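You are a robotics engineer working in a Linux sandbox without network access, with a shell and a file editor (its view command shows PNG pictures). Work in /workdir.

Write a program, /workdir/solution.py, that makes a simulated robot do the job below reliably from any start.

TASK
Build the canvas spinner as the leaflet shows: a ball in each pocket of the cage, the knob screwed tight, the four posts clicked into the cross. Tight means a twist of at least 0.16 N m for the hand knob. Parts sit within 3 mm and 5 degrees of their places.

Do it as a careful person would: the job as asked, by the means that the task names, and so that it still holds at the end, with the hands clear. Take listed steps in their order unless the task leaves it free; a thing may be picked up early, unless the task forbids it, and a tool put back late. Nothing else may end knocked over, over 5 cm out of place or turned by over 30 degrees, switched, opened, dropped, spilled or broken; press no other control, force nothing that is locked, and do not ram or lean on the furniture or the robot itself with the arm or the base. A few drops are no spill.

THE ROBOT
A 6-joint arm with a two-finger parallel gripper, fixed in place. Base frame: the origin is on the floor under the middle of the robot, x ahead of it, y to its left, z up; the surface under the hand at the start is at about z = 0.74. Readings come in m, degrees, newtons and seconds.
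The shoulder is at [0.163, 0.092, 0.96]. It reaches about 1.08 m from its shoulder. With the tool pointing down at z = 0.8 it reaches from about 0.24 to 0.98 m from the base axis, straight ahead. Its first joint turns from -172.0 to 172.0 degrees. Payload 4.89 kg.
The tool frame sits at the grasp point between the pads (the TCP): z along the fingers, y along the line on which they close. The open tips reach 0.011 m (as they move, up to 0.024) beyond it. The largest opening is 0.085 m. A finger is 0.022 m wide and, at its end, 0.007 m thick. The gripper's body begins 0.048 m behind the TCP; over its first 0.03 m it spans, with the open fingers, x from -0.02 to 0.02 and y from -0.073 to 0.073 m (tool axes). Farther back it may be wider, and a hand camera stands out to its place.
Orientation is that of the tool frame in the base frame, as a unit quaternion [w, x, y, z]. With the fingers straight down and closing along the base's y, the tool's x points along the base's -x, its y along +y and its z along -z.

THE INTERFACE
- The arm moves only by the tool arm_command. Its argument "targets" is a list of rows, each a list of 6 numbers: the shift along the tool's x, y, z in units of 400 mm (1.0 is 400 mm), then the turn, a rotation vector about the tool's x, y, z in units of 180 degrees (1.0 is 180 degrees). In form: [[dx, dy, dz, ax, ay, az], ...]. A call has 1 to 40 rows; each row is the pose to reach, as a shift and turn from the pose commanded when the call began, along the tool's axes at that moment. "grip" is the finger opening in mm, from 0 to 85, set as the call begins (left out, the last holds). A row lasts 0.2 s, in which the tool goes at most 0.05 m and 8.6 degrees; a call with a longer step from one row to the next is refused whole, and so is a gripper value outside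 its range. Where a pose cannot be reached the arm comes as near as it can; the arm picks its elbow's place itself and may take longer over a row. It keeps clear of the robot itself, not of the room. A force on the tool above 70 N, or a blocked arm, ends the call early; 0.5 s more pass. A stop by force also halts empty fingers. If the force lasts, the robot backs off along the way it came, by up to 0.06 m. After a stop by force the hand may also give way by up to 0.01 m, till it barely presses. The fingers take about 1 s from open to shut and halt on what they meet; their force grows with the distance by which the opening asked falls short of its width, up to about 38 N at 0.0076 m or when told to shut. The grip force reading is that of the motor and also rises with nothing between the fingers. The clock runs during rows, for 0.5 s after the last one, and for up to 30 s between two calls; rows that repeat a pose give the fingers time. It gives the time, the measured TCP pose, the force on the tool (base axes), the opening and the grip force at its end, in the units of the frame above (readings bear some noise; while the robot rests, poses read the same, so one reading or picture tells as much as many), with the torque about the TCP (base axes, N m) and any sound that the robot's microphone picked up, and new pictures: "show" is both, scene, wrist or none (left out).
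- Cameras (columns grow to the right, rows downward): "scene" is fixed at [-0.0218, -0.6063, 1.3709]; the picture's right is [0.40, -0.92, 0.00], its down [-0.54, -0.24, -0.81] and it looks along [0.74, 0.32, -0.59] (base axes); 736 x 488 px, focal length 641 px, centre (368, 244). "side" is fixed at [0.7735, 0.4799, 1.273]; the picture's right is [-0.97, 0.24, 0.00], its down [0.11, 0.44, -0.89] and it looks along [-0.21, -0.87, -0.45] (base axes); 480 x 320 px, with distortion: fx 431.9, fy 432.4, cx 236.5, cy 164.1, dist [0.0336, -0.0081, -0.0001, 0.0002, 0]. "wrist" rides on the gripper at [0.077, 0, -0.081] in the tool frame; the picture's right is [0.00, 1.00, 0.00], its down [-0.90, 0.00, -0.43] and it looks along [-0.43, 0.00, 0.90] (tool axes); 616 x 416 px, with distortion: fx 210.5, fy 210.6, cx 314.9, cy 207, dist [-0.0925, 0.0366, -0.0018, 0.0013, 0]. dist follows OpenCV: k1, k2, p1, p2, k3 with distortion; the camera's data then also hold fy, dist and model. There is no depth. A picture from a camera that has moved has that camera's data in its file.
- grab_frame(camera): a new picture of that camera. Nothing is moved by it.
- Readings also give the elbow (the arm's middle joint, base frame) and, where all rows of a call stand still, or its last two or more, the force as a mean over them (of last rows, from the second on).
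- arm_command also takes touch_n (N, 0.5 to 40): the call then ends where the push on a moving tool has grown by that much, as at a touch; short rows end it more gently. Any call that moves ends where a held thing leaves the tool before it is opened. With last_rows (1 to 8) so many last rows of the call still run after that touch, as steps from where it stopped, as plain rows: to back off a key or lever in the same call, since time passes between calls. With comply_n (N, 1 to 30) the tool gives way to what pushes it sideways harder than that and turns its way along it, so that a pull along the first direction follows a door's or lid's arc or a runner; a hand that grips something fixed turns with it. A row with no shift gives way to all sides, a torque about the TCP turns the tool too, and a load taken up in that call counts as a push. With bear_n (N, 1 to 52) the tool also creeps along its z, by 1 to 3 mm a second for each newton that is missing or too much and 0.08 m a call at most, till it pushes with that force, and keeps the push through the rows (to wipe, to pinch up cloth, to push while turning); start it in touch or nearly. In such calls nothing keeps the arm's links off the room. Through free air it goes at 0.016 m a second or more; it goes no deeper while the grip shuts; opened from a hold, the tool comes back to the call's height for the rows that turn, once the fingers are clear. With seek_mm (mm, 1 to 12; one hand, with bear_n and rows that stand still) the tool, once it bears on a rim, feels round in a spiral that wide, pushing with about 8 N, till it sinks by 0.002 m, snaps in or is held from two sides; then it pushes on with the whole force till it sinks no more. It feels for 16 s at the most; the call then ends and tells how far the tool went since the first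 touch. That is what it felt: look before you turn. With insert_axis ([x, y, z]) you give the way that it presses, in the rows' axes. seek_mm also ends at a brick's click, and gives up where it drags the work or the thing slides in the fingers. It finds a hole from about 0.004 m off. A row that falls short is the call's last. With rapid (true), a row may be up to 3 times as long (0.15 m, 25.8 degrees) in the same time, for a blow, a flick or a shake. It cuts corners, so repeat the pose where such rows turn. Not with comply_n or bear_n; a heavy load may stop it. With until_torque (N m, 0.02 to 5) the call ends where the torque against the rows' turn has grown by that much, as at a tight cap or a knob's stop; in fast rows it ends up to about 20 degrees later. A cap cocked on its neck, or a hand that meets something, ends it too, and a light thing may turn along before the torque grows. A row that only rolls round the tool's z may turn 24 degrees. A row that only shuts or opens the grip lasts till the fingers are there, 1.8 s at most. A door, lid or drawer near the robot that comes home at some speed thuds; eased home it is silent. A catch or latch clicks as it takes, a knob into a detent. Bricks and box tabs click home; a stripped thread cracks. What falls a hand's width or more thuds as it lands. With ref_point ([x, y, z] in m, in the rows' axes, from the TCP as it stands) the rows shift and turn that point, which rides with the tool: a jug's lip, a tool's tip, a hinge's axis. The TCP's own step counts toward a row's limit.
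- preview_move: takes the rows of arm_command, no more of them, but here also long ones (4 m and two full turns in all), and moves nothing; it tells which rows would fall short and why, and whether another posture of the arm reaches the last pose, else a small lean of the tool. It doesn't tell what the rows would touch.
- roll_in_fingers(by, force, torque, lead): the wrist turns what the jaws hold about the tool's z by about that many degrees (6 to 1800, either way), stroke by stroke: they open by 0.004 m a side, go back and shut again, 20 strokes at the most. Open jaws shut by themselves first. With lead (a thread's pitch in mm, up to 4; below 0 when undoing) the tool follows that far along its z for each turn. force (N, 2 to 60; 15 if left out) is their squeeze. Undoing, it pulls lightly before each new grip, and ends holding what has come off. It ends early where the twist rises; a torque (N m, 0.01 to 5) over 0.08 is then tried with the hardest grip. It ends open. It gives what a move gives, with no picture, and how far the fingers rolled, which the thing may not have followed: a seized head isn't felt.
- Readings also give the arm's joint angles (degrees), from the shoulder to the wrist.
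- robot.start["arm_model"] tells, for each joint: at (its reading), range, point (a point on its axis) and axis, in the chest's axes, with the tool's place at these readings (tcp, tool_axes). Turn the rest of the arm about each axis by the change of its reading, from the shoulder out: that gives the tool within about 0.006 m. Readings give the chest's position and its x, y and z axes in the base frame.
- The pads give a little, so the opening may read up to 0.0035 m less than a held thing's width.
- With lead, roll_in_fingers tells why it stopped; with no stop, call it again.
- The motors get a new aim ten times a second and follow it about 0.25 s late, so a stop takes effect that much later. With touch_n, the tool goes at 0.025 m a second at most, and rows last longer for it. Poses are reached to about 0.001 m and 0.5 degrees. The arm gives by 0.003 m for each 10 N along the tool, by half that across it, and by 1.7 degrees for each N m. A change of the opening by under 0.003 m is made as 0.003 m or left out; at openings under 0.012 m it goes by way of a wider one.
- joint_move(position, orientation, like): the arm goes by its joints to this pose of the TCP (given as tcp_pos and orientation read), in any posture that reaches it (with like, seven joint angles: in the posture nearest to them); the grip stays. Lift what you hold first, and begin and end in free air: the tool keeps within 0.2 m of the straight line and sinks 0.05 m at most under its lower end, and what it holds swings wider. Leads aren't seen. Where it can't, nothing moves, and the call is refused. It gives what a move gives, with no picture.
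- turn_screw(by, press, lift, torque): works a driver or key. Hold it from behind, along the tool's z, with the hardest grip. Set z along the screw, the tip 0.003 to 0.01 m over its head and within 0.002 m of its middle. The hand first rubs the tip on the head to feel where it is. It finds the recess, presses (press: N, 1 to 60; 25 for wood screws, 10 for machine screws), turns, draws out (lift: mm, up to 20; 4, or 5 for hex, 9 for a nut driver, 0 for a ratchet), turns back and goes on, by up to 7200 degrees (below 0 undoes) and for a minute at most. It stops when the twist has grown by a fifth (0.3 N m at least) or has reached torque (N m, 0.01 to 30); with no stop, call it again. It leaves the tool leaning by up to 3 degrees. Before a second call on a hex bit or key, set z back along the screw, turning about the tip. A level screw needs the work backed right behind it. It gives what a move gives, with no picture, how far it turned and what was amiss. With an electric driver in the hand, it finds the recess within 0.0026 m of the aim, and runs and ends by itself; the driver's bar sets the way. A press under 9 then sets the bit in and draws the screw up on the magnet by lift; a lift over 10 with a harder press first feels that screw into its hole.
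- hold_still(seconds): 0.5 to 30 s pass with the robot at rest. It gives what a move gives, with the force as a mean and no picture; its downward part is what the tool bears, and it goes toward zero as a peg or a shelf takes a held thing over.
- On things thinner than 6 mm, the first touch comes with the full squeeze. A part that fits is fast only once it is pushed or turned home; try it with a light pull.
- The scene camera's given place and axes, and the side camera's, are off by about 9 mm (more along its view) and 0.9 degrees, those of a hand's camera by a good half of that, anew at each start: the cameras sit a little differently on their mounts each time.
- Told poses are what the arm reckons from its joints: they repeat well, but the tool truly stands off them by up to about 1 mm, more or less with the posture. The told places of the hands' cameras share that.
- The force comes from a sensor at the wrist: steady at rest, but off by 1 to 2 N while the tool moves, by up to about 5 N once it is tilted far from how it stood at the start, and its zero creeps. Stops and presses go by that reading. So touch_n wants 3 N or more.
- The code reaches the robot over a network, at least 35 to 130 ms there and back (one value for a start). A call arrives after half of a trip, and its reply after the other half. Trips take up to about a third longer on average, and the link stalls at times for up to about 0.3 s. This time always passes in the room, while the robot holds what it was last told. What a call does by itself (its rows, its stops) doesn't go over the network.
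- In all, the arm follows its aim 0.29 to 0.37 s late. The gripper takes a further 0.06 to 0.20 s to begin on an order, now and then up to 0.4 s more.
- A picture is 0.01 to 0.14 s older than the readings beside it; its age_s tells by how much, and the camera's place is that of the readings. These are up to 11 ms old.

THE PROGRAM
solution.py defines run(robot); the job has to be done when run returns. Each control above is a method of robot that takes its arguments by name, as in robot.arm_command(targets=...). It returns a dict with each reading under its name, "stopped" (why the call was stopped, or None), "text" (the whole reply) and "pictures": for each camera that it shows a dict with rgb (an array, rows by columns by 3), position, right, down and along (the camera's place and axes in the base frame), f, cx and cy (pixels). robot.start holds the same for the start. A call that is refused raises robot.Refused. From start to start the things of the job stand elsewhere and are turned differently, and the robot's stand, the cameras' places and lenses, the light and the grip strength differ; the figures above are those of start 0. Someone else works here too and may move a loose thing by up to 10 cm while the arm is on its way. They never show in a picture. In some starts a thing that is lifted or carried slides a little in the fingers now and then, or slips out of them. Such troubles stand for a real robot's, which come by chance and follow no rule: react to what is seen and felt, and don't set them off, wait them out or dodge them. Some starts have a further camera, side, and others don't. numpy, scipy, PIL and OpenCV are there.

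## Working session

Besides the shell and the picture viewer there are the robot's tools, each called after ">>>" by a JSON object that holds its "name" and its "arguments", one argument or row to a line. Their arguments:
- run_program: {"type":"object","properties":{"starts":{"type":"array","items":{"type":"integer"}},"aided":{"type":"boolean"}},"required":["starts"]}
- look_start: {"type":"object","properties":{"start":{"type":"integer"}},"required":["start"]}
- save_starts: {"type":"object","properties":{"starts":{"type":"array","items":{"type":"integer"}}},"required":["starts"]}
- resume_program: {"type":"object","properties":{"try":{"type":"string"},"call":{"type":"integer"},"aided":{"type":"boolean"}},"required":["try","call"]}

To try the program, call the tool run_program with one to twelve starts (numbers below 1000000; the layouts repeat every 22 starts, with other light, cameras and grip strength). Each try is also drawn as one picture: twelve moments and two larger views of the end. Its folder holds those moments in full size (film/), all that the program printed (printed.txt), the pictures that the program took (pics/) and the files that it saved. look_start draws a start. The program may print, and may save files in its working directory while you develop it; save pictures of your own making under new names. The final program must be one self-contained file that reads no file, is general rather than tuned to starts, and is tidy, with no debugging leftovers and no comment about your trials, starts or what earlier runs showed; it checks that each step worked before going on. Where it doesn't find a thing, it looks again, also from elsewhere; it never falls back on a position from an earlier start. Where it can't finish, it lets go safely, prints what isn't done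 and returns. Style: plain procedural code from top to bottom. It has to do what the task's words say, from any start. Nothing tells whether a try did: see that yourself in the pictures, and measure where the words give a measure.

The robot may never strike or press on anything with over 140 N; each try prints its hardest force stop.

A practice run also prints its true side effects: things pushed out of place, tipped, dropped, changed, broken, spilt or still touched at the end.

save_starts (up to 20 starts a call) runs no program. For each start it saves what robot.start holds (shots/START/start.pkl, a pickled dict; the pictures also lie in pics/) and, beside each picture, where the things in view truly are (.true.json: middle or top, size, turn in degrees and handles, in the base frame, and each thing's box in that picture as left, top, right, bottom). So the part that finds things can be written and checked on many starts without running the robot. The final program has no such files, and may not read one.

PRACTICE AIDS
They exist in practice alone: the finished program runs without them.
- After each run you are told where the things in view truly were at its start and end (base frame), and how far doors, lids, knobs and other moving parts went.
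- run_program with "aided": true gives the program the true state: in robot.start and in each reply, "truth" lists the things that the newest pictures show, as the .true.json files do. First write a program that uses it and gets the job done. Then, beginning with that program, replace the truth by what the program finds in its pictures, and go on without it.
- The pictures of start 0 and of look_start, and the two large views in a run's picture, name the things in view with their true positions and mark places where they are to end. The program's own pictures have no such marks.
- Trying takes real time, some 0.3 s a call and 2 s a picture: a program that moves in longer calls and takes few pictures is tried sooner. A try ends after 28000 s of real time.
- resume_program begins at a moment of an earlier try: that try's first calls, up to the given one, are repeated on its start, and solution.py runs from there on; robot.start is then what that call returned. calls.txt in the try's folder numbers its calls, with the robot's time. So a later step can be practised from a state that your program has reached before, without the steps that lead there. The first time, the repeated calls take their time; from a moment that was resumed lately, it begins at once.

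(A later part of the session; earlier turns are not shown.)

```bash
cd /workdir && cat src/30_see.py src/40_find.py src/45_relief.py
```

```text
# ---------------------------------------------------------------- pictures

COLOURS = {'yellow': (0.5, 0.5, -1.0), 'teal': (-1.0, 0.5, 0.5), 'red': (0.5, -1.0, 0.5),
           'wood': (1.0, 0.0, -1.0), 'blue': (-1.0, 0.0, 1.0), 'dark': (-0.6, -0.4, 0.0)}
EDGE_COLOUR = {'cage': 'yellow', 'cross': 'teal', 'post': 'red', 'board': 'wood',
               'foot': 'dark', 'knob': 'dark'}


def table_colour(rgb):
    """The commonest colour among the greyish ones."""
    logs = np.log(cv2.blur(rgb, (5, 5))[::3, ::3].reshape(-1, 3) + 1)
    logs = logs[(logs.min(1) > np.log(50)) & (logs.max(1) < np.log(250)) & (np.ptp(logs, axis=1) < 0.5)]
    if len(logs) < 100:
        return np.full(3, 160.0)
    tints = logs[:, [0, 2]] - logs[:, [1]]
    counts, reds, blues = np.histogram2d(*tints.T, bins=np.arange(-0.5, 0.51, 0.02))
    i, j = np.unravel_index(cv2.GaussianBlur(counts, (0, 0), 1).argmax(), counts.shape)
    near = np.linalg.norm(tints - [reds[i] + 0.01, blues[j] + 0.01], axis=1) < 0.06
    return np.exp(np.median(logs[near], axis=0))


def make_view(picture, reply):
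    """A picture with its camera's data, scaled so that the grey table is 1 in each colour."""
    rgb = picture['rgb'].astype(np.float32)
    u, _, vt = np.linalg.svd(np.array([picture['right'], picture['down'], picture['along']], float))
    return {'rgb': rgb / table_colour(rgb).astype(np.float32),
            'told': (np.array(picture['position'], float), u @ vt),
            'eye': np.array(picture['position'], float), 'axes': u @ vt,
            'f': np.array([picture['f'], picture.get('fy', picture['f'])]),
            'centre': np.array([picture['cx'], picture['cy']]) - 0.5,
            'dist': np.array(picture.get('dist', np.zeros(5)), float),
            'tool': tool_pose(reply), 'opening': reply['opening'], 'in the way': []}


def correct_view(view, mount):
    """Applies the camera mount's error: a shift and a turn in the camera's axes."""
    eye, axes = view['told']
    view['eye'], view['axes'] = eye + mount[:3] @ axes, turn(mount[3:]) @ axes
    return view


def look(bot):
    """A new picture of the hand's camera, taken at rest."""
    reply = command(bot, [(bot['p'], bot['R'])], show='wrist')
    view = make_view(reply['pictures']['wrist'], reply)
    view['in the way'] = [dict(part) for part in bot['parts'] if part['home'] or part is bot['held']]
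    return correct_view(view, bot['mount'])


def project(view, points):
    q = (points - view['eye']) @ view['axes'].T
    depth = np.maximum(q[..., 2], 1e-3)
    x, y = q[..., 0] / depth, q[..., 1] / depth
    k1, k2, p1, p2, k3 = view['dist']
    r2 = np.minimum(x * x + y * y, 9.0)
    gain = 1 + r2 * (k1 + r2 * (k2 + r2 * k3))
    bent = np.stack([x * gain + 2 * p1 * x * y + p2 * (r2 + 2 * x * x),
                     y * gain + p1 * (r2 + 2 * y * y) + 2 * p2 * x * y], -1)
    return bent * view['f'] + view['centre']


def rays(view, pixels):
    matrix = np.array([[view['f'][0], 0, view['centre'][0]], [0, view['f'][1], view['centre'][1]], [0, 0, 1]])
    flat = cv2.undistortPointsIter(np.asarray(pixels, np.float64).reshape(-1, 1, 2), matrix, view['dist'],
                                   None, None, (cv2.TERM_CRITERIA_COUNT, 30, 0))[:, 0]
    return unit(np.c_[flat, np.ones(len(flat))]) @ view['axes']


def sample(image, pixels):
    pixels = np.clip(pixels, -1e4, 1e4).astype(np.float32)
    return cv2.remap(image, pixels[..., 0], pixels[..., 1], cv2.INTER_CUBIC, borderMode=cv2.BORDER_REPLICATE)


def colour(rgb, name):
    return rgb @ np.array(COLOURS[name], np.float32)


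def in_sight(view, points):
    """Which points lie in the picture and not behind the hand."""
    pixels = project(view, points)
    height, width = view['rgb'].shape[:2]
    seen = (np.abs(pixels - [width / 2, height / 2]) < [width / 2 - 5, height / 2 - 5]).all(-1)
    p, R = view['tool']
    eye, way = (view['eye'] - p) @ R, (points - view['eye']) @ R
    if np.linalg.norm(eye) > 0.2:
        return seen
    half, tip = view['opening'] / 2, finger_reach(view['opening'])
    blocks = [((-0.022, -0.08, -0.1), (0.022, 0.08, -0.044))]
    for inner, outer, wide, end in ((half - 0.001, half + 0.012, 0.0125, tip + 0.001),
                                    (min(half, 0.012) - 0.002, half + 0.045, 0.021, -0.03),
                                    (half - 0.002, half + 0.04, 0.021, tip - 0.033)):
        blocks += [((-wide, inner, -0.1), (wide, outer, end)), ((-wide, -outer, -0.1), (wide, -inner, end))]
    way = np.where(np.abs(way) < 1e-9, 1e-9, way)
    for low, high in blocks:
        a, b = (low - eye) / way, (high - eye) / way
        enter, leave = np.minimum(a, b).max(-1), np.maximum(a, b).min(-1)
        seen &= ~((enter < leave) & (leave > 0) & (enter < 1))
    return seen


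def solid_radius(profile, z):
    return np.interp(z, profile[:, 1] + 1e-9 * np.arange(len(profile)), profile[:, 0], -1.0, -1.0)


def hidden(view, points, kind=None):
    """Which points lie behind a built-in or held part that is not of the given kind."""
    behind = np.zeros(len(points), bool)
    for part in view['in the way']:
        if part['kind'] != kind:
            probes = points[:, None] + unit(view['eye'] - points)[:, None] * np.arange(2, 160, 2.5)[:, None] * MM
            local = (probes - part['p']) @ part['R']
            inside = flat_gap(local, 0) < solid_radius(SOLIDS[part['kind']], local[..., 2]) + 1.5 * MM
            if part['kind'] == 'cross':
                across = np.sort(np.abs(local[..., :2]))
                inside |= (across < (13.5 * MM, 0.1015)).all(-1) & (np.abs(2 * local[..., 2] - ARM_TOP) < ARM_TOP)
            behind |= inside.any(1)
    return behind


# ---------------------------------------------------------------- outlines

def rim_edges(radius, count, centre, outward=1):
    normals = circle(1.0, count)
    return normals * radius + centre, normals * outward


def straight_edges(a, b, count):
    return np.linspace(a, b, count), np.tile(unit(np.cross(np.subtract(b, a), UP)), (count, 1))


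def top_edges(kind):
    """Points on the edges of a flat part's top, each with the normal of the wall under it."""
    if kind == 'cage':
        edges = [rim_edges(55 * MM, 72, CAGE_PLATE * UP)]
        edges += [rim_edges(9.5 * MM, 24, c + CAGE_PLATE * UP, -1) for c in circle(POCKET_CIRCLE, 5)]
    elif kind == 'cross':
        arm = [straight_edges(*(np.array([(ax, ay, 0), (bx, by, 0)]) * MM + ARM_TOP * UP), count)
               for ax, ay, bx, by, count in ((28, -12, 97, -12, 18), (100, -9, 100, 9, 8), (97, 12, 28, 12, 18))]
        arm.append(rim_edges(4.1 * MM, 12, (HOLE_CIRCLE, 0, ARM_TOP), -1))
        edges = [(points @ R.T, walls @ R.T) for R in (turn(k * np.pi / 2 * UP) for k in range(4))
                 for points, walls in arm]
    else:
        corners = np.array([(0.5, -0.5, 1), (0.5, 0.5, 1), (-0.5, 0.5, 1), (-0.5, -0.5, 1)]) * BOARD
        edges = [straight_edges(a, b, int(np.linalg.norm(b - a) / (4 * MM)))
                 for a, b in zip(corners, np.roll(corners, -1, 0))]
    return [np.vstack(column) for column in zip(*edges)]


def round_outline(profile, eye, spacing):
    """The outline of a turned part seen from the eye: points, tangents and outward normals."""
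    slopes = unit(np.diff(profile, axis=0)[:, ::-1] * [1, -1])
    points, tangents, normals = [], [], []
    for k, (radius, z) in enumerate(profile[1:-1]):
        out = circle(1.0, int(2 * np.pi * radius / spacing) + 4)
        rim = out * radius + z * UP
        below, above = (out * slopes[j, 0] + UP * slopes[j, 1] for j in (k, k + 1))
        keep = (((eye - rim) * below).sum(1) > 0) != (((eye - rim) * above).sum(1) > 0)
        points.append(rim[keep])
        tangents.append(np.cross(UP, out[keep]))
        normals.append((below + above)[keep])
    for (r0, z0), (r1, z1), (across, along) in zip(profile, profile[1:], slopes):
        cosine = (r0 * across - along * (eye[2] - z0)) / (np.hypot(*eye[:2]) * across + 1e-12)
        count = int(np.hypot(r1 - r0, z1 - z0) / spacing)
        if abs(cosine) < 1 and count > 1:
            for out in heading(azimuth_of(eye) + np.arccos(cosine) * np.array([1, -1])):
                a, b = out * r0 + z0 * UP, out * r1 + z1 * UP
                points.append(np.linspace(a, b, count + 2)[1:-1])
                tangents.append(np.tile(unit(b - a), (count, 1)))
                normals.append(np.tile(out * across + UP * along, (count, 1)))
    points, tangents, normals = np.vstack(points), np.vstack(tangents), np.vstack(normals)
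    probes = points[:, None] + unit(eye - points)[:, None] * np.linspace(-0.04, 0.04, 41)[:, None]
    free = (flat_gap(probes, 0) > solid_radius(profile, probes[..., 2]) - 0.5 * MM).all(1)
    return points[free], tangents[free], normals[free]


def outline(part, view):
    """A part's edges that the view can show: points, and in the picture their places and outward normals."""
    kind = part['kind']
    eye = (view['eye'] - part['p']) @ part['R']
    if kind in PROFILES:
        points, tangents, normals = round_outline(PROFILES[kind], eye, (4 if kind == 'foot' else 1.5) * MM)
        if kind == 'foot':
            rim, inward = rim_edges(PLATFORM_RADIUS, 72, PLATFORM_TOP * UP, -1)
            points, normals = np.vstack([points, rim]), np.vstack([normals, inward])
            tangents = np.vstack([tangents, np.cross(UP, inward)])
    else:
        points, normals = top_edges(kind)
        sharp = (unit(eye - points) * normals).sum(1) < 0.05
        points, normals = points[sharp], normals[sharp]
        tangents = np.cross(UP, normals)
    points = points_of(part, points)
    pixels = project(view, points)
    along = unit(project(view, points + 1e-4 * tangents @ part['R'].T) - pixels)
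    across = along[:, ::-1] * [1, -1]
    across *= np.sign(((project(view, points + 1e-4 * normals @ part['R'].T) - pixels) * across).sum(1))[:, None]
    seen = in_sight(view, points) & ~hidden(view, points, kind)
    return points[seen], pixels[seen], across[seen]


def edge_offsets(image, pixels, across, reach):
    """How far out from each place the image falls most steeply, and by how much it falls there."""
    steps = np.arange(-reach - 1.5, reach + 1.6, 0.5)
    profile = sample(image, pixels[:, None] + across[:, None] * steps[:, None])
    fall = profile[:, :-4] - profile[:, 4:]
    best = (fall * (1 - 0.3 * (steps[2:-2] / reach) ** 2))[:, 1:-1].argmax(1) + 1
    a, b, c = (fall[np.arange(len(best)), best + k] for k in (-1, 0, 1))
    peak = np.clip(0.5 * (a - c) / np.minimum(a - 2 * b + c, -1e-6), -1, 1)
    return steps[best + 2] + 0.5 * peak, np.where((b >= a) & (b >= c), b, 0)


def edge_equations(part, view, reach):
    """Edge misses in pixels, their weights, and how they change with the part's and the camera's pose."""
    points, pixels, across = outline(part, view)
    if len(points) < 6:
        return np.zeros(0), np.zeros(0), np.zeros((0, 6)), np.zeros((0, 6))
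    image = colour(view['rgb'], EDGE_COLOUR[part['kind']])
    miss, fall = edge_offsets(image, pixels, across, reach)
    strong = np.clip(fall / max(0.06, 0.5 * np.percentile(fall, 70)), 0, 1) ** 2 * (fall > 0.03)
    slope = np.stack([((project(view, points + 1e-5 * e) - pixels) * across).sum(1) for e in np.eye(3)], 1) / 1e-5
    by_part = np.c_[slope, np.cross(points - part['p'], slope)]
    by_camera = np.c_[-slope @ view['axes'].T, np.cross(points - view['eye'], slope) @ view['axes'].T]
    return miss, strong, by_part, by_camera


def robust_step(miss, strong, slopes, reach, prior, moved):
    """The change that best explains the edge misses, and the share of them that it explains."""
    step = np.zeros(len(prior))
    for _ in range(6):
        weight = strong / (1 + ((miss - slopes @ step) / (0.25 * reach)) ** 2) / reach
        step = np.linalg.solve((slopes.T * weight) @ slopes + np.diag(prior),
                               (slopes.T * weight) @ miss - prior * moved)
    found = (np.abs(miss - slopes @ step) < 0.9) & (strong > 0.25)
    return step, found.sum() / max(len(found), 1)


def fit(part, views, spread, reaches=(6, 4, 3, 2, 2), frame=np.eye(3)):
    """Moves a part's model onto its edges in the views.

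    spread is how far its three shifts and three turns, along the frame's axes, may be off.
    The result holds 'match', the share of its outline that was found, and 'count', the points looked at.
    """
    fitted, moved = dict(part), np.zeros(6)
    for reach in reaches:
        miss, strong, slopes, _ = map(np.concatenate, zip(*(edge_equations(fitted, v, reach) for v in views)))
        step, match = robust_step(miss, strong, slopes @ np.kron(np.eye(2), frame), reach,
                                  1 / np.square(spread), moved)
        moved += step
        fitted.update(p=part['p'] + frame @ moved[:3], R=turn(frame @ moved[3:]) @ part['R'],
                      match=match, count=len(miss))
    return fitted


FIXED = 1e-6
LYING = np.array([20 * MM, 20 * MM, FIXED, FIXED, FIXED, 20 * DEG])


def fit_mount(sightings, mount, reaches):
    """Finds the error of the hand camera's mount from parts on the table, each given with its views.

    Gives the mount, the parts as fitted, and the share of their outlines that was found.
    """
    parts = [dict(part) for part, _ in sightings]
    size = 6 + 4 * len(parts)
    prior = 1 / np.square(np.r_[[5 * MM] * 3, [0.6 * DEG] * 3, [20 * MM, 20 * MM, 0.15 * MM, 0.3] * len(parts)])
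    for reach in reaches:
        rows = []
        for k, (_, views) in enumerate(sightings):
            for view in views:
                miss, strong, by_part, by_camera = edge_equations(parts[k], correct_view(view, mount), reach)
                slopes = np.zeros((len(miss), size))
                slopes[:, :6], slopes[:, 6 + 4 * k:10 + 4 * k] = by_camera, by_part[:, [0, 1, 2, 5]]
                rows.append((miss, strong, slopes))
        miss, strong, slopes = map(np.concatenate, zip(*rows))
        moved = np.r_[mount, np.ravel([(0, 0, part['p'][2] - TABLE, 0) for part in parts])]
        step, match = robust_step(miss, strong, slopes, reach, prior, moved)
        mount = mount + step[:6]
        for part, change in zip(parts, step[6:].reshape(-1, 4)):
            part['p'], part['R'] = part['p'] + change[:3], turn(change[3] * UP) @ part['R']
    for _, views in sightings:
        for view in views:
            correct_view(view, mount)
    return mount, parts, match

# ---------------------------------------------------------------- finding things

def grid(centre, half, cell):
    """The places of a square map: rows go along x, columns along y."""
    steps = np.arange(-half, half + cell / 2, cell)
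    return np.stack(np.meshgrid(steps, steps, [0.0], indexing='ij'), -1)[:, :, 0] + centre


def clear_pixels(view):
    """A picture that is 1 where the view is not blocked by the hand or by what it holds."""
    if 'clear' not in view:
        height, width = view['rgb'].shape[:2]
        pixels = np.stack(np.meshgrid(np.arange(1.5, width, 4), np.arange(1.5, height, 4)), -1)
        ways = rays(view, pixels)
        near = dict(view, **{'in the way': [part for part in view['in the way'] if not part['home']]})
        seen = in_sight(view, view['eye'] + ways) & ~hidden(near, view['eye'] + 0.2 * ways)
        seen = seen.reshape(pixels.shape[:2])
        view['clear'] = cv2.resize(cv2.erode(seen.astype(np.float32), np.ones((3, 3))), (width, height))
    return view['clear']


def mosaic(views, images, places):
    """The mean of the images as they fall on the places, sharper views counting more, and where any does."""
    total, weights = 0, 1e-6
    for view, image in zip(views, images):
        pixels = project(view, places)
        way = places - view['eye']
        weight = (sample(clear_pixels(view), pixels) > 0.5) * -way[..., 2] / np.linalg.norm(way, axis=-1) ** 3
        total, weights = total + (weight.T * sample(image, pixels).T), weights + weight
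    return (total / weights.T).T.astype(np.float32), weights > 1e-3


def stencil(kind):
    """Pairs of places just inside and outside a lying part, seen from above, and the turns to try."""
    if kind == 'cross':
        points, walls = top_edges(kind)
        keep = (flat_gap(points, 0) > 0.06) & (np.abs(points[:, :2]).min(1) > 11 * MM)
        points, walls = points[keep][::3], walls[keep][::3]
        return points - 10 * MM * walls, points + 14 * MM * walls, np.arange(0, 90, 10) * DEG
    if kind == 'board':
        points, walls = (a[::5] for a in top_edges(kind))
        return points - 8 * MM * walls, points + 14 * MM * walls, np.arange(0, 180, 6) * DEG
    inner, outer, height = {'foot': (66, 86, 14), 'cage': (48, 66, 6)}[kind]
    return circle(inner * MM, 24) + height * MM * UP, circle(outer * MM, 24), [0.0]


def spots(kind, views, centre, half, count=4):
    """The likeliest places of a part within a square of the table, as parts with a 'score'."""
    inside, outside, turns = stencil(kind)
    cell = 4 * MM
    places = grid(at_height(centre, TABLE + inside[0, 2]), half, cell)
    image, seen = mosaic(views, [colour(v['rgb'], EDGE_COLOUR[kind]) for v in views], places)
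    pad = 40
    image, seen = np.pad(cv2.GaussianBlur(image, (0, 0), 0.7), pad), np.pad(seen, pad)
    scores = []
    for yaw in turns:
        total = 0
        for pair in np.round(np.stack([inside, outside], 1) @ turn(yaw * UP).T / cell).astype(int) + pad:
            a, b = ((slice(i, i + len(places)), slice(j, j + len(places))) for i, j, _ in pair)
            total = total + np.clip((image[a] - image[b]) / 0.25, -0.5, 1) * (seen[a] & seen[b])
        scores.append(total / len(inside))
    best, found = np.max(scores, 0), []
    for _ in range(count):
        i, j = np.unravel_index(best.argmax(), best.shape)
        yaw = turns[int(np.argmax([s[i, j] for s in scores]))]
        found.append(dict(make_part(kind, at_height(places[i, j], TABLE), turn(yaw * UP)), score=best[i, j]))
        best[flat_gap(places, places[i, j]) < 0.06] = -1
    return found

# ---------------------------------------------------------------- the map of the table

MAP_CELL, MAP_HALF = 2 * MM, 0.7


def stereo_points(a, b):
    """Points of the surfaces that two views from side by side both show."""
    right = unit(b['eye'] - a['eye'])
    down = unit(np.cross(a['axes'][2], right))
    axes, f, base = np.array([right, down, np.cross(right, down)]), 190.0, np.linalg.norm(b['eye'] - a['eye'])
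    columns, rows = np.meshgrid(np.arange(-400, 320), np.arange(-220, 200))
    ways = np.stack([columns / f, rows / f, np.ones(rows.shape)], -1) @ axes
    images, clear = [], []
    for view in a, b:
        pixels = project(view, view['eye'] + ways)
        images.append(np.clip(sample(view['rgb'], pixels) * 160, 0, 255).astype(np.uint8))
        clear.append(sample(clear_pixels(view), pixels) > 0.5)
    matcher = cv2.StereoSGBM_create(0, 80, 5, P1=600, P2=2400, disp12MaxDiff=1, uniquenessRatio=15,
                                    speckleWindowSize=60, speckleRange=1)
    shift = matcher.compute(*images) / 16.0
    smooth = cv2.GaussianBlur(images[0].astype(np.float32), (0, 0), 1.0)
    across, upward = (np.abs(cv2.Sobel(smooth, cv2.CV_32F, *order)).max(-1) for order in ((1, 0), (0, 1)))
    marked = (across > 20) & (cv2.blur(across, (5, 5)) > 0.45 * cv2.blur(upward, (5, 5)))
    other = clear[1][rows + 220, np.clip(columns + 400 - shift.astype(int), 0, 719)]
    keep = clear[0] & other & marked & (shift > 8)
    return a['eye'] + ways[keep] * (f * base / shift[keep])[:, None]


def disc(radius):
    size = 2 * int(round(radius / MAP_CELL)) + 1
    return cv2.getStructuringElement(cv2.MORPH_ELLIPSE, (size, size))


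def cells(chart, points):
    """The map's row and column under each point."""
    index = np.round((points[..., :2] - chart['centre'][:2] + MAP_HALF) / MAP_CELL).astype(int)
    return tuple(np.moveaxis(np.clip(index, 0, int(round(2 * MAP_HALF / MAP_CELL))), -1, 0))


def rim_profile(profile):
    """Closely spaced points on the surface of a turned part."""
    rings = [ring for a, b in zip(profile, profile[1:])
             for ring in np.linspace(a, b, int(np.linalg.norm(b - a) / MM) + 2)]
    return np.vstack([circle(radius, int(2 * np.pi * radius / MM) + 1) + z * UP for radius, z in rings])


def slab(length, width, z):
    x, y = (np.linspace(-size / 2, size / 2, int(size / MM) + 1) for size in (length, width))
    return np.stack(np.meshgrid(x, y, [z]), -1).reshape(-1, 3)


@functools.lru_cache(None)
def surface(kind):
    """Points on a part, in its own frame; all that a look from above would show of it."""
    if kind == 'board':
        return slab(*BOARD)
    points = rim_profile(SOLIDS[kind])
    if kind == 'cross':
        points = np.vstack([points, slab(0.2, 24 * MM, ARM_TOP), slab(24 * MM, 0.2, ARM_TOP)])
    return points


def relief(chart, parts, fixed=True):
    """How high things stand over the table, at each place of the map."""
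    heights = chart['fixed'].copy() if fixed else np.zeros_like(chart['fixed'])
    for part in parts:
        points = points_of(part, surface(part['kind']))
        np.maximum.at(heights, cells(chart, points), points[:, 2] - TABLE)
    return heights


def depth_in(mask):
    """How far each place of the map lies inside the mask."""
    return cv2.distanceTransform(mask.astype(np.uint8), cv2.DIST_L2, 5) * MAP_CELL


def tall_things(chart, pairs, known):
    """Heights of the furniture and of all else that is tall; what lies behind it counts as taller still."""
    clouds = [stereo_points(*pair) for pair in pairs]
    source = np.concatenate([np.full(len(cloud), k) for k, cloud in enumerate(clouds)])
    points = np.vstack(clouds)
    keep = (np.abs(points[:, 2] - TABLE - 0.19) < 0.15) & (flat_gap(points, chart['centre']) > 0.12)
    keep &= ~known[cells(chart, points)] & (cKDTree(points).query(points, k=12)[0][:, -1] < 12 * MM)
    points, source = points[keep], source[keep]
    voxels = tuple(((points - points.min(0, initial=TABLE)) / (15 * MM)).astype(int).T)
    space = np.zeros([v.max(initial=0) + 1 for v in voxels], bool)
    space[voxels] = True
    cluster = ndimage.label(space, np.ones((3, 3, 3)))[0][voxels]
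    counts = np.zeros((cluster.max(initial=0) + 1, len(pairs)))
    np.add.at(counts, (cluster, source), 1)
    points = points[(((counts > 5).sum(1) > 1) | (counts.sum(1) > 250))[cluster]]
    tall = points[points[:, 2] > TABLE + 0.08]
    outward = unit((tall - chart['centre']) * [1, 1, 0])
    points = np.vstack([points] + [tall + step * (outward + UP / 3) for step in np.arange(0, 0.16, 4 * MM)])
    heights = np.zeros(known.shape, np.float32)
    np.maximum.at(heights, cells(chart, points), np.minimum(points[:, 2] - TABLE, 0.28))
    return cv2.morphologyEx(cv2.dilate(heights, disc(4 * MM)), cv2.MORPH_CLOSE, disc(0.02))


def make_chart(pairs, views, centre, parts):
    """Maps the table's top, and the heights of what stands on and around it besides the given parts."""
    places = grid(centre, MAP_HALF, MAP_CELL)
    chart = {'centre': centre.copy(), 'fixed': np.zeros(places.shape[:2], np.float32)}
    known = depth_in(relief(chart, parts) == 0) < 10 * MM
    tall = tall_things(chart, pairs, known)
    grey = [(np.ptp(v['rgb'], axis=-1) < 0.15) & (v['rgb'].min(-1) > 0.55) for v in views]
    cloth = [(np.ptp(v['rgb'], axis=-1) > 0.3 * v['rgb'].max(-1)) & (colour(v['rgb'], 'red') < 0.15) for v in views]
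    shares = mosaic(views, [np.dstack(pair).astype(np.float32) for pair in zip(grey, cloth)], places)[0]
    skirt = np.clip(1.4 * (0.055 - depth_in(tall < 0.085)), 0, 0.04)
    regions = ndimage.label(depth_in((shares[..., 0] > 0.85) & (skirt == 0)) > 5 * MM)[0]
    plain = np.isin(regions, regions[(flat_gap(places, centre) < 0.15) & (regions > 0)])
    plain &= flat_gap(places, centre) < 0.55
    hull = cv2.convexHull(np.argwhere(plain | (depth_in(known) > 0.025))[:, ::-1].astype(np.int32))
    chart['table'] = (cv2.fillConvexPoly(np.zeros(plain.shape, np.uint8), hull, 1) > 0) & (skirt < 0.015)
    soft = depth_in((shares[..., 1] > 0.6) & chart['table'] & ~known)
    soft *= depth_in(soft < 8 * MM) < 0.02
    chart['fixed'] = np.where(soft > 0, np.minimum(soft + 0.01, 0.045), np.maximum(tall, skirt))
    return chart
```

```bash
cd /workdir && cat src/50_small.py src/60_plan.py
```

```text
# ---------------------------------------------------------------- finding the small parts

SMALL = ('ball', 'knob', 'post')
RESTING = {'ball': BALL_RADIUS, 'knob': 7 * MM, 'post': POST_RADIUS}
LIKELY = {'ball': 0.45, 'knob': 0.6, 'post': 0.42}
POST_MIDDLE = 20 * MM
GLINT = 3.3 * MM * UP
LOOSE = np.array([10 * MM, 10 * MM, 6 * MM, 15 * DEG, 15 * DEG, 15 * DEG])


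def middle_of(part):
    return part['p'] + POST_MIDDLE * part['R'][:, 2] * (part['kind'] == 'post')


def lying_post(middle, azimuth):
    axis = heading(azimuth)
    return make_part('post', middle - POST_MIDDLE * axis, np.column_stack([UP, np.cross(axis, UP), axis]))


def laid_flat(part, z):
    """The part lying level, its middle at the given height."""
    middle = at_height(middle_of(part), z)
    if part['kind'] == 'post':
        return lying_post(middle, azimuth_of(part['R'][:, 2]))
    return make_part(part['kind'], middle, turn(azimuth_of(part['R'][:, 0]) * UP))


def ramp(values, none, full):
    return np.clip((values - none) / (full - none), 0, 1)


def likeness(view):
    """How much each pixel looks like a ball (pale, speckled, glinting), the knob (dark grey) and a post (crimson)."""
    if 'likeness' not in view:
        rgb = view['rgb']
        pale, tint = rgb.min(-1), np.ptp(rgb, axis=-1)
        gx, gy = (cv2.Sobel(np.maximum(pale, 0.6), cv2.CV_32F, *order) / 4 for order in ((1, 0), (0, 1)))
        a, b, c, soft_pale, soft_tint = (cv2.GaussianBlur(m, (0, 0), 1.5)
                                         for m in (gx * gx, gx * gy, gy * gy, pale, tint))
        speckle = np.sqrt(np.maximum((a + c) / 2 - np.hypot((a - c) / 2, b), 0))
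        around = cv2.medianBlur(np.clip(pale * 128, 0, 255).astype(np.uint8), 31) / 128
        glint = cv2.dilate(pale, np.ones((9, 9))) - around
        ball = (ramp(speckle, 0.02, 0.1) * ramp(soft_tint, 0.33, 0.18) * ramp(soft_pale, 0.5, 0.7)
                * ramp(glint, 0.06, 0.2))
        knob = ramp(rgb.max(-1), 0.72, 0.56) * ramp(tint, 0.2, 0.1)
        post = ramp(colour(rgb, 'red'), 0.12, 0.27)
        view['likeness'] = np.dstack([ball, knob, post]).astype(np.float32)
    return view['likeness']


def facing(view, centre, size):
    """Offsets that cover a square which faces the camera."""
    way = unit(centre - view['eye'])
    side = unit(np.cross(way, view['axes'][1]))
    return slab(size, size, 0) @ np.array([side, np.cross(way, side), way])


def likeness_at(view, kind, points):
    return sample(likeness(view)[..., SMALL.index(kind)], project(view, points)[None])[0].clip(0, 1)


def ball_ray(view, centre):
    """The ray to the middle of the speckled patch nearest to a place, and how much that is like a ball."""
    offsets = facing(view, centre, 24 * MM)
    window = ramp(np.linalg.norm(offsets, axis=1), 11 * MM, 8 * MM)
    for _ in range(8):
        values = likeness_at(view, 'ball', centre + offsets) * window
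        centre = centre + values @ offsets / (values.sum() + 5)
    return unit(centre - view['eye']), values[np.linalg.norm(offsets, axis=1) < 6 * MM].mean()


def fit_ball(ball, views, rise=FIXED):
    """Moves a ball to where the views show it; rise is how far its height may be off."""
    p, scores = ball['p'] + GLINT, []
    views = [v for v in views if in_sight(v, p + circle(6 * MM, 6)).all()]
    for _ in range(2):
        matrix = np.diag(1 / np.square([0.03, 0.03, rise]))
        vector, scores = matrix @ (ball['p'] + GLINT), []
        for view in views:
            way, score = ball_ray(view, p)
            across = (np.eye(3) - np.outer(way, way)) * (score / (0.004 * np.linalg.norm(p - view['eye']))) ** 2
            matrix, vector = matrix + across, vector + across @ view['eye']
            scores.append(score)
        p = np.linalg.solve(matrix, vector)
    nearness = np.array([np.linalg.norm(p - view['eye']) ** -4 for view in views])
    return dict(ball, p=p - GLINT, match=nearness @ scores / (nearness.sum() + 0.7 ** -4), count=40 * len(views))


def refit(part, views):
    """A part fitted anew near its last place, at the same height and tilt."""
    if part['kind'] == 'ball':
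        return fit_ball(part, views)
    return fit(part, views, LYING)


def best_fit(guesses, views, spread):
    """The fit that matches best, from several first guesses."""
    best = max((fit(guess, views, spread, (5, 3, 2)) for guess in guesses), key=lambda part: part['match'])
    return fit(best, views, spread, (2, 2))


def fit_small(kind, place, views):
    """A small part at a likely place, given by its foot point; where it doesn't lie flat, as it leans."""
    middle = place + RESTING[kind] * UP
    views = sorted(views, key=lambda v: np.linalg.norm(middle - v['eye']) * (1 + 9 * ~in_sight(v, middle)))[:4]
    turns = np.arange(0, 360, 45) * DEG
    if kind == 'ball':
        flat, free = (fit_ball(make_part(kind, middle), views, rise) for rise in (FIXED, 0.01))
        if abs(free['p'][2] - middle[2]) < 5 * MM:
            return flat
        return dict(free, match=free['match'] * 0.7 * (TABLE + 4 * MM < free['p'][2] < TABLE + 0.045))
    if kind == 'post':
        flat = best_fit([lying_post(middle, azimuth) for azimuth in turns], views, LYING)
        guesses = [flat, lying_post(middle_of(flat), azimuth_of(-flat['R'][:, 2]))]
    else:
        flat = best_fit([make_part(kind, middle)], views, LYING)
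        guesses = [make_part(kind, at_height(middle, max(middle[2], TABLE + 15 * MM)), turn(heading(azimuth)))
                   for azimuth in turns]
    if flat['match'] > 0.75:
        return flat
    free = best_fit(guesses, views, LOOSE)
    if abs(free['R'][2, 2] - flat['R'][2, 2]) < (0.17 if kind == 'post' else 0.015):
        if abs(middle_of(free)[2] - middle[2]) < 4 * MM:
            return fit(laid_flat(free, middle[2]), views, LYING, (2, 2))
    return free if free['match'] > flat['match'] + 0.1 else flat


def find_small(views, chart, big):
    """The small parts that the views agree on, lying on the table or on the big parts; the surest first."""
    floor = relief(chart, big)
    box = ndimage.find_objects(chart['table'].astype(int))[0]
    places = grid(chart['centre'], MAP_HALF, MAP_CELL)[box] + floor[box][..., None] * UP
    image, seen = mosaic(views, [likeness(v) for v in views], places + 9 * MM * UP)
    seen &= chart['table'][box]
    found = []
    for k, (kind, size, around) in enumerate(zip(SMALL, (3.5 * MM, 6 * MM, 5 * MM), (0.012, 0.018, 0.02))):
        score = np.subtract(*(cv2.GaussianBlur(image[..., k], (0, 0), s / MAP_CELL) for s in (size, around)))
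        peaks = (score >= cv2.dilate(score, disc(8 * MM))) & (score > 0.28) & seen
        for place in places[peaks][np.argsort(-score[peaks])[:12]]:
            part = fit_small(kind, place, views)
            part['sure'] = part['match'] * min(1.0, 0.6 + part['count'] / 200)
            found.append(part)
    kept = []
    for part in sorted(found, key=lambda part: -part['sure']):
        alone = all(np.linalg.norm(middle_of(part) - middle_of(other)) > 14 * MM for other in kept)
        if alone and part['sure'] > LIKELY[part['kind']]:
            kept.append(part)
    return kept


# ---------------------------------------------------------------- planning

CRUISE = 0.1
PAD = 11 * MM
POST_LEAN = -32
# The room kept round things, and what it costs to have no more than that.
MARGINS = ((8 * MM, 0.0), (4 * MM, 1.5), (2 * MM, 4.0), (0.0, 8.0))
# A part's width between the fingers, and over its middle: the height of the tips, the least height of their corners.
GRIPS = {'cage': (25.9, 7.5, 7.5), 'cross': (31.9, 15.5, 15.5), 'ball': (18.7, -5, -8),
         'knob': (28.3, -4, -5.5), 'post': (18, -6, -7.5)}
SPHERE = 0.065 * np.array([np.cos(rise) * heading(azimuth) + np.sin(rise) * UP
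                           for rise in np.radians([-90, -65, -40, -20, 0])
                           for azimuth in np.radians(range(0, 360, 20))])


def box_points(low, high, spacing):
    """Points on the faces of a box that is given in mm."""
    axes = [np.linspace(a, b, int((b - a) / spacing) + 2) for a, b in zip(low, high)]
    points = np.stack(np.meshgrid(*axes), -1).reshape(-1, 3)
    return points[((points == low) | (points == high)).any(1)] * MM


@functools.lru_cache(None)
def hand_points(width, opening):
    """Points on the hand, in the tool's frame, with the fingers anywhere between two openings."""
    inner, outer, tip = width / 2 / MM, opening / 2 / MM, finger_reach(width) / MM
    links = max(66, outer + 34)
    finger = np.vstack([box_points((-11, inner, tip - 38), (11, outer + 8, tip), 4),
                        box_points((-15, inner, tip - 62), (15, outer + 31, tip - 34), 7)])
    return np.vstack([finger, finger * [1, -1, 1],
                      box_points((-23, -links, -87), (23, links, tip - 55), 10),
                      box_points((-43, -48, -160), (43, 48, -73), 14),
                      box_points((40, -19, -118), (104, 19, -73), 10),
                      box_points((-61, -21, -118), (-34, 21, -73), 10)])


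def body_points(arm, p, R, hand):
    """Points on the hand, the wrist and the forearm."""
    wrist, knuckle, fore_end, elbow = posture(arm, p, R)['joints']
    centres = [p - 0.2 * R[:, 2], wrist, *np.linspace(knuckle, fore_end, 3), *np.linspace(fore_end, elbow, 7)[1:4]]
    return np.vstack([hand @ R.T + p] + [centre + SPHERE for centre in centres])


def clear_of(bot, heights, points):
    return (points[:, 2] - TABLE > heights[cells(bot['chart'], points)] + MM).all()


def obstacles(bot, parts):
    """The heights of the furniture and the parts, widened by each of the margins."""
    heights = relief(bot['chart'], parts)
    return [cv2.dilate(heights, disc(margin)) for margin, _ in MARGINS]


def others(bot, part):
    return [other for other in bot['parts'] if other is not part]


def crowding(bot, maps, p, R, hand):
    """The cost of a pose, for the little room that the hand has and the strain on the arm."""
    arm = bot['arm']
    if not (reachable(arm, p, R) and reachable(arm, p + CRUISE * UP, R)):
        return np.inf
    points = body_points(arm, p, R, hand)
    cost = next((cost for heights, (_, cost) in zip(maps, MARGINS) if clear_of(bot, heights, points)), np.inf)
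    joints = posture(arm, p, R)
    return (cost + ramp(joints['spare'], 0.05, 0.012) + 2 * ramp(joints['span'], 0.4, 0.26)
            + ramp(abs(joints['roll']), 120 * DEG, 165 * DEG) + ramp(abs(joints['bend'] / DEG - 90), 40, 62)
            + 0.25 * np.linalg.norm(turn_vector(R @ bot['R'].T)))


def cheapest(options, extra):
    """The option for which its own cost and the extra cost are least together, with that sum as its cost."""
    best = {'cost': np.inf}
    for option in sorted(options, key=lambda option: option['cost']):
        if option['cost'] >= best['cost']:
            break
        total = option['cost'] + extra(option)
        if total < best['cost']:
            best = dict(option, cost=total)
    return best


def grasps(part, only_direct=False):
    """The ways to take a part from above. With a 'direct' one it can be built in as it is held."""
    kind, axis = part['kind'], part['R'][:, 2]
    if kind == 'post':
        left = unit(np.cross(UP, axis))
        frame, azimuths = np.column_stack([axis, left, np.cross(axis, left)]), range(0, 360, 90)
    else:
        frame, azimuths = turn(swing(UP, axis)) @ turn(azimuth_of(axis) * UP), range(0, 360, 15)
    shifts = (0, -4, 4, -7.5, 7.5) if kind in SMALL else (0,)
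    for azimuth, lean, shift in itertools.product(azimuths, (0, -10, 10, -20, 20, POST_LEAN, 32), shifts):
        direct = {'post': (azimuth, lean, shift) == (0, POST_LEAN, 0), 'knob': lean == shift == 0}.get(kind, True)
        if only_direct and not direct:
            continue
        R = frame @ upright(azimuth * DEG) @ turn([0, lean * DEG, 0])
        if abs(R[2, 1]) > 0.2:
            continue
        width, tips, corner = np.array(GRIPS[kind]) * MM
        centre, cost = middle_of(part), abs(shift) / 3 + (0 if direct and kind == 'post' else abs(lean) / 10)
        if kind == 'post' and azimuth % 180:
            width, centre, cost = 44.5 * MM, part['p'] + axis * POST_TOP / 2, cost + 1.5
        if kind == 'cross':
            cost += abs(wrap(azimuth_of(R[:, 0]) - azimuth_of(part['R'][:, 0]) - np.pi / 4, np.pi / 2))
        rise = max(tips, corner + PAD * abs(np.sin(lean * DEG)))
        p = centre + frame @ (shift * MM * heading(azimuth * DEG) + rise * UP) - finger_reach(width) * R[:, 2]
        for gap, extra in (14 * MM, 0), (7 * MM, 1):
            yield {'p': p, 'R': R, 'centre': centre, 'width': width, 'opening': width + gap,
                   'direct': direct, 'cost': cost + extra}


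def grasp_cost(bot, maps, grasp):
    return crowding(bot, maps, grasp['p'], grasp['R'], hand_points(grasp['width'], grasp['opening']))


def best_goal(bot, maps, hold, width, goals):
    """The goal to which a held part is brought most easily."""
    def cost(goal):
        p, R = tool_for(hold, goal)
        return crowding(bot, maps, p + 4 * MM * UP, R, hand_points(width, width + 9 * MM))
    return cheapest(goals, cost)


def best_grasp(bot, maps, part, goals, only_direct):
    """The best way to take a part so that it can be brought to one of the goals."""
    def cost(grasp):
        own = grasp_cost(bot, maps, grasp)
        if own == np.inf:
            return own
        return own + best_goal(bot, maps, hold_of(part, grasp['p'], grasp['R']), grasp['width'], goals)['cost']
    return cheapest(grasps(part, only_direct), cost)


def turned_goals(place, yaws):
    return [dict(place, R=turn(yaw * UP), cost=0.0) for yaw in yaws]


def resting_goals(bot, maps, part):
    """Free places on the table to set a part down, each with the cost of taking it from there to build it in."""
    kind, chart = part['kind'], bot['chart']
    size = {'cage': 0.055, 'cross': 0.1}.get(kind, 0.015)
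    room = depth_in(chart['table'] & (maps[-1] == 0)) - size
    places = grid(at_height(chart['centre'], TABLE + RESTING.get(kind, 0)), MAP_HALF, MAP_CELL)
    price = np.where(room > 8 * MM, 3 * ramp(room, 0.05, 0.008) + 2 * flat_gap(places, part['p']), np.inf)
    price += 3 * ramp(flat_gap(places, bot['arm']['shoulder']), 0.7, 0.9)
    goals = []
    while len(goals) < 60 and price.min() < np.inf:
        best = np.unravel_index(price.argmin(), price.shape)
        for yaw in np.arange(0, 360, 30) * DEG:
            goal = lying_post(places[best], yaw) if kind == 'post' else make_part(kind, places[best], turn(yaw * UP))
            again = grasp_cost(bot, maps, next(grasps(goal, True))) if kind in ('post', 'knob') else 0
            goals.append(dict(goal, cost=price[best] + min(again, 20)))
        price[flat_gap(places, places[best]) < 0.04] = np.inf
    return goals


def seats(bot, kind):
    """The places of a kind of part in the spinner."""
    if kind == 'ball':
        points = points_of(the(bot, 'cage'), circle(POCKET_CIRCLE, 5) + BALL_RADIUS * UP)
    elif kind == 'post':
        points = points_of(the(bot, 'cross'), circle(HOLE_CIRCLE, 4) + (ARM_TOP - PEG) * UP)
    else:
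        points = [at_height(the(bot, 'foot')['p'], TABLE + SEAT_HEIGHTS[kind])]
    return [make_part(kind, p) for p in points]


def free_seats(bot, kind):
    taken = at_home(bot, kind)
    return [seat for seat in seats(bot, kind) if all(flat_gap(seat['p'], part['p']) > 0.015 for part in taken)]


def post_goals(bot, seat):
    """A post's poses in a hole. The camera sees more of the cross where the wrist is on the outer side."""
    outward = azimuth_of(seat['p'] - the(bot, 'foot')['p'])
    return [dict(seat, R=turn((outward + aside) * UP), cost=0.3 * aside ** 2) for aside in np.arange(-180, 180, 15) * DEG]


def post_cost(bot, parts, seat):
    """How hard it is to set a post into a hole with the given parts about."""
    post = lying_post(np.zeros(3), 0.0)
    grasp = next(grasps(post, True))
    hold = hold_of(post, grasp['p'], grasp['R'])
    return min(best_goal(bot, obstacles(bot, parts), hold, grasp['width'], post_goals(bot, seat))['cost'], 20)


def cross_yaw(bot):
    """The turn of the cross on the foot that leaves most room for the steps after it."""
    def cost(cross):
        parts = [part for part in bot['parts'] if part['kind'] != 'cross'] + [cross]
        posts = [make_part('post', p) for p in points_of(cross, circle(HOLE_CIRCLE, 4) + (ARM_TOP - PEG) * UP)]
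        total = sum(post_cost(bot, parts + posts[:k] + posts[k + 1:], posts[k]) for k in range(4))
        for part in parts:
            if part['kind'] in ('post', 'knob') and flat_gap(part['p'], cross['p']) < 0.17:
                maps = obstacles(bot, [other for other in parts if other is not part])
                total += 3 * min(cheapest(grasps(part), lambda grasp: grasp_cost(bot, maps, grasp))['cost'], 20)
        return total
    return azimuth_of(min(turned_goals(seats(bot, 'cross')[0], np.arange(0, 90, 15) * DEG), key=cost)['R'][:, 0])


def building_goals(bot, kind):
    """The poses in which the next part of a kind may be built in."""
    free = free_seats(bot, kind)
    if kind == 'ball':
        outward = [azimuth_of(seat['p'] - the(bot, 'cage')['p']) for seat in free]
        return [goal for seat, yaw in zip(free, outward) for goal in turned_goals(seat, [yaw, yaw + np.pi])]
    if kind == 'cross':
        return turned_goals(free[0], cross_yaw(bot) + np.arange(4) * np.pi / 2)
    if kind == 'post':
        parts = others(bot, bot['held'])
        seat = max(free, key=lambda seat: post_cost(bot, parts + [other for other in free if other is not seat], seat))
        return post_goals(bot, seat)
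    return turned_goals(free[0], np.arange(0, 360, 15) * DEG)


def plan_pick(bot, part, goals):
    """The best way to take a part: for building it in, or for setting it down where it is easier to take."""
    kind = part['kind']
    maps = obstacles(bot, others(bot, part))
    direct = dict(best_grasp(bot, maps, part, goals, True), part=part, goals=goals, aside=False)
    if kind not in ('knob', 'post'):
        return direct
    later = obstacles(bot, others(bot, part) + free_seats(bot, kind))
    hard = cheapest(grasps(part, True), lambda grasp: grasp_cost(bot, later, grasp))['cost']
    if hard < 3.5:
        return direct
    rests = resting_goals(bot, later, part)
    aside = dict(best_grasp(bot, maps, part, rests, False), part=part, goals=rests, aside=True)
    return aside if aside['cost'] + 1 < hard else direct
```

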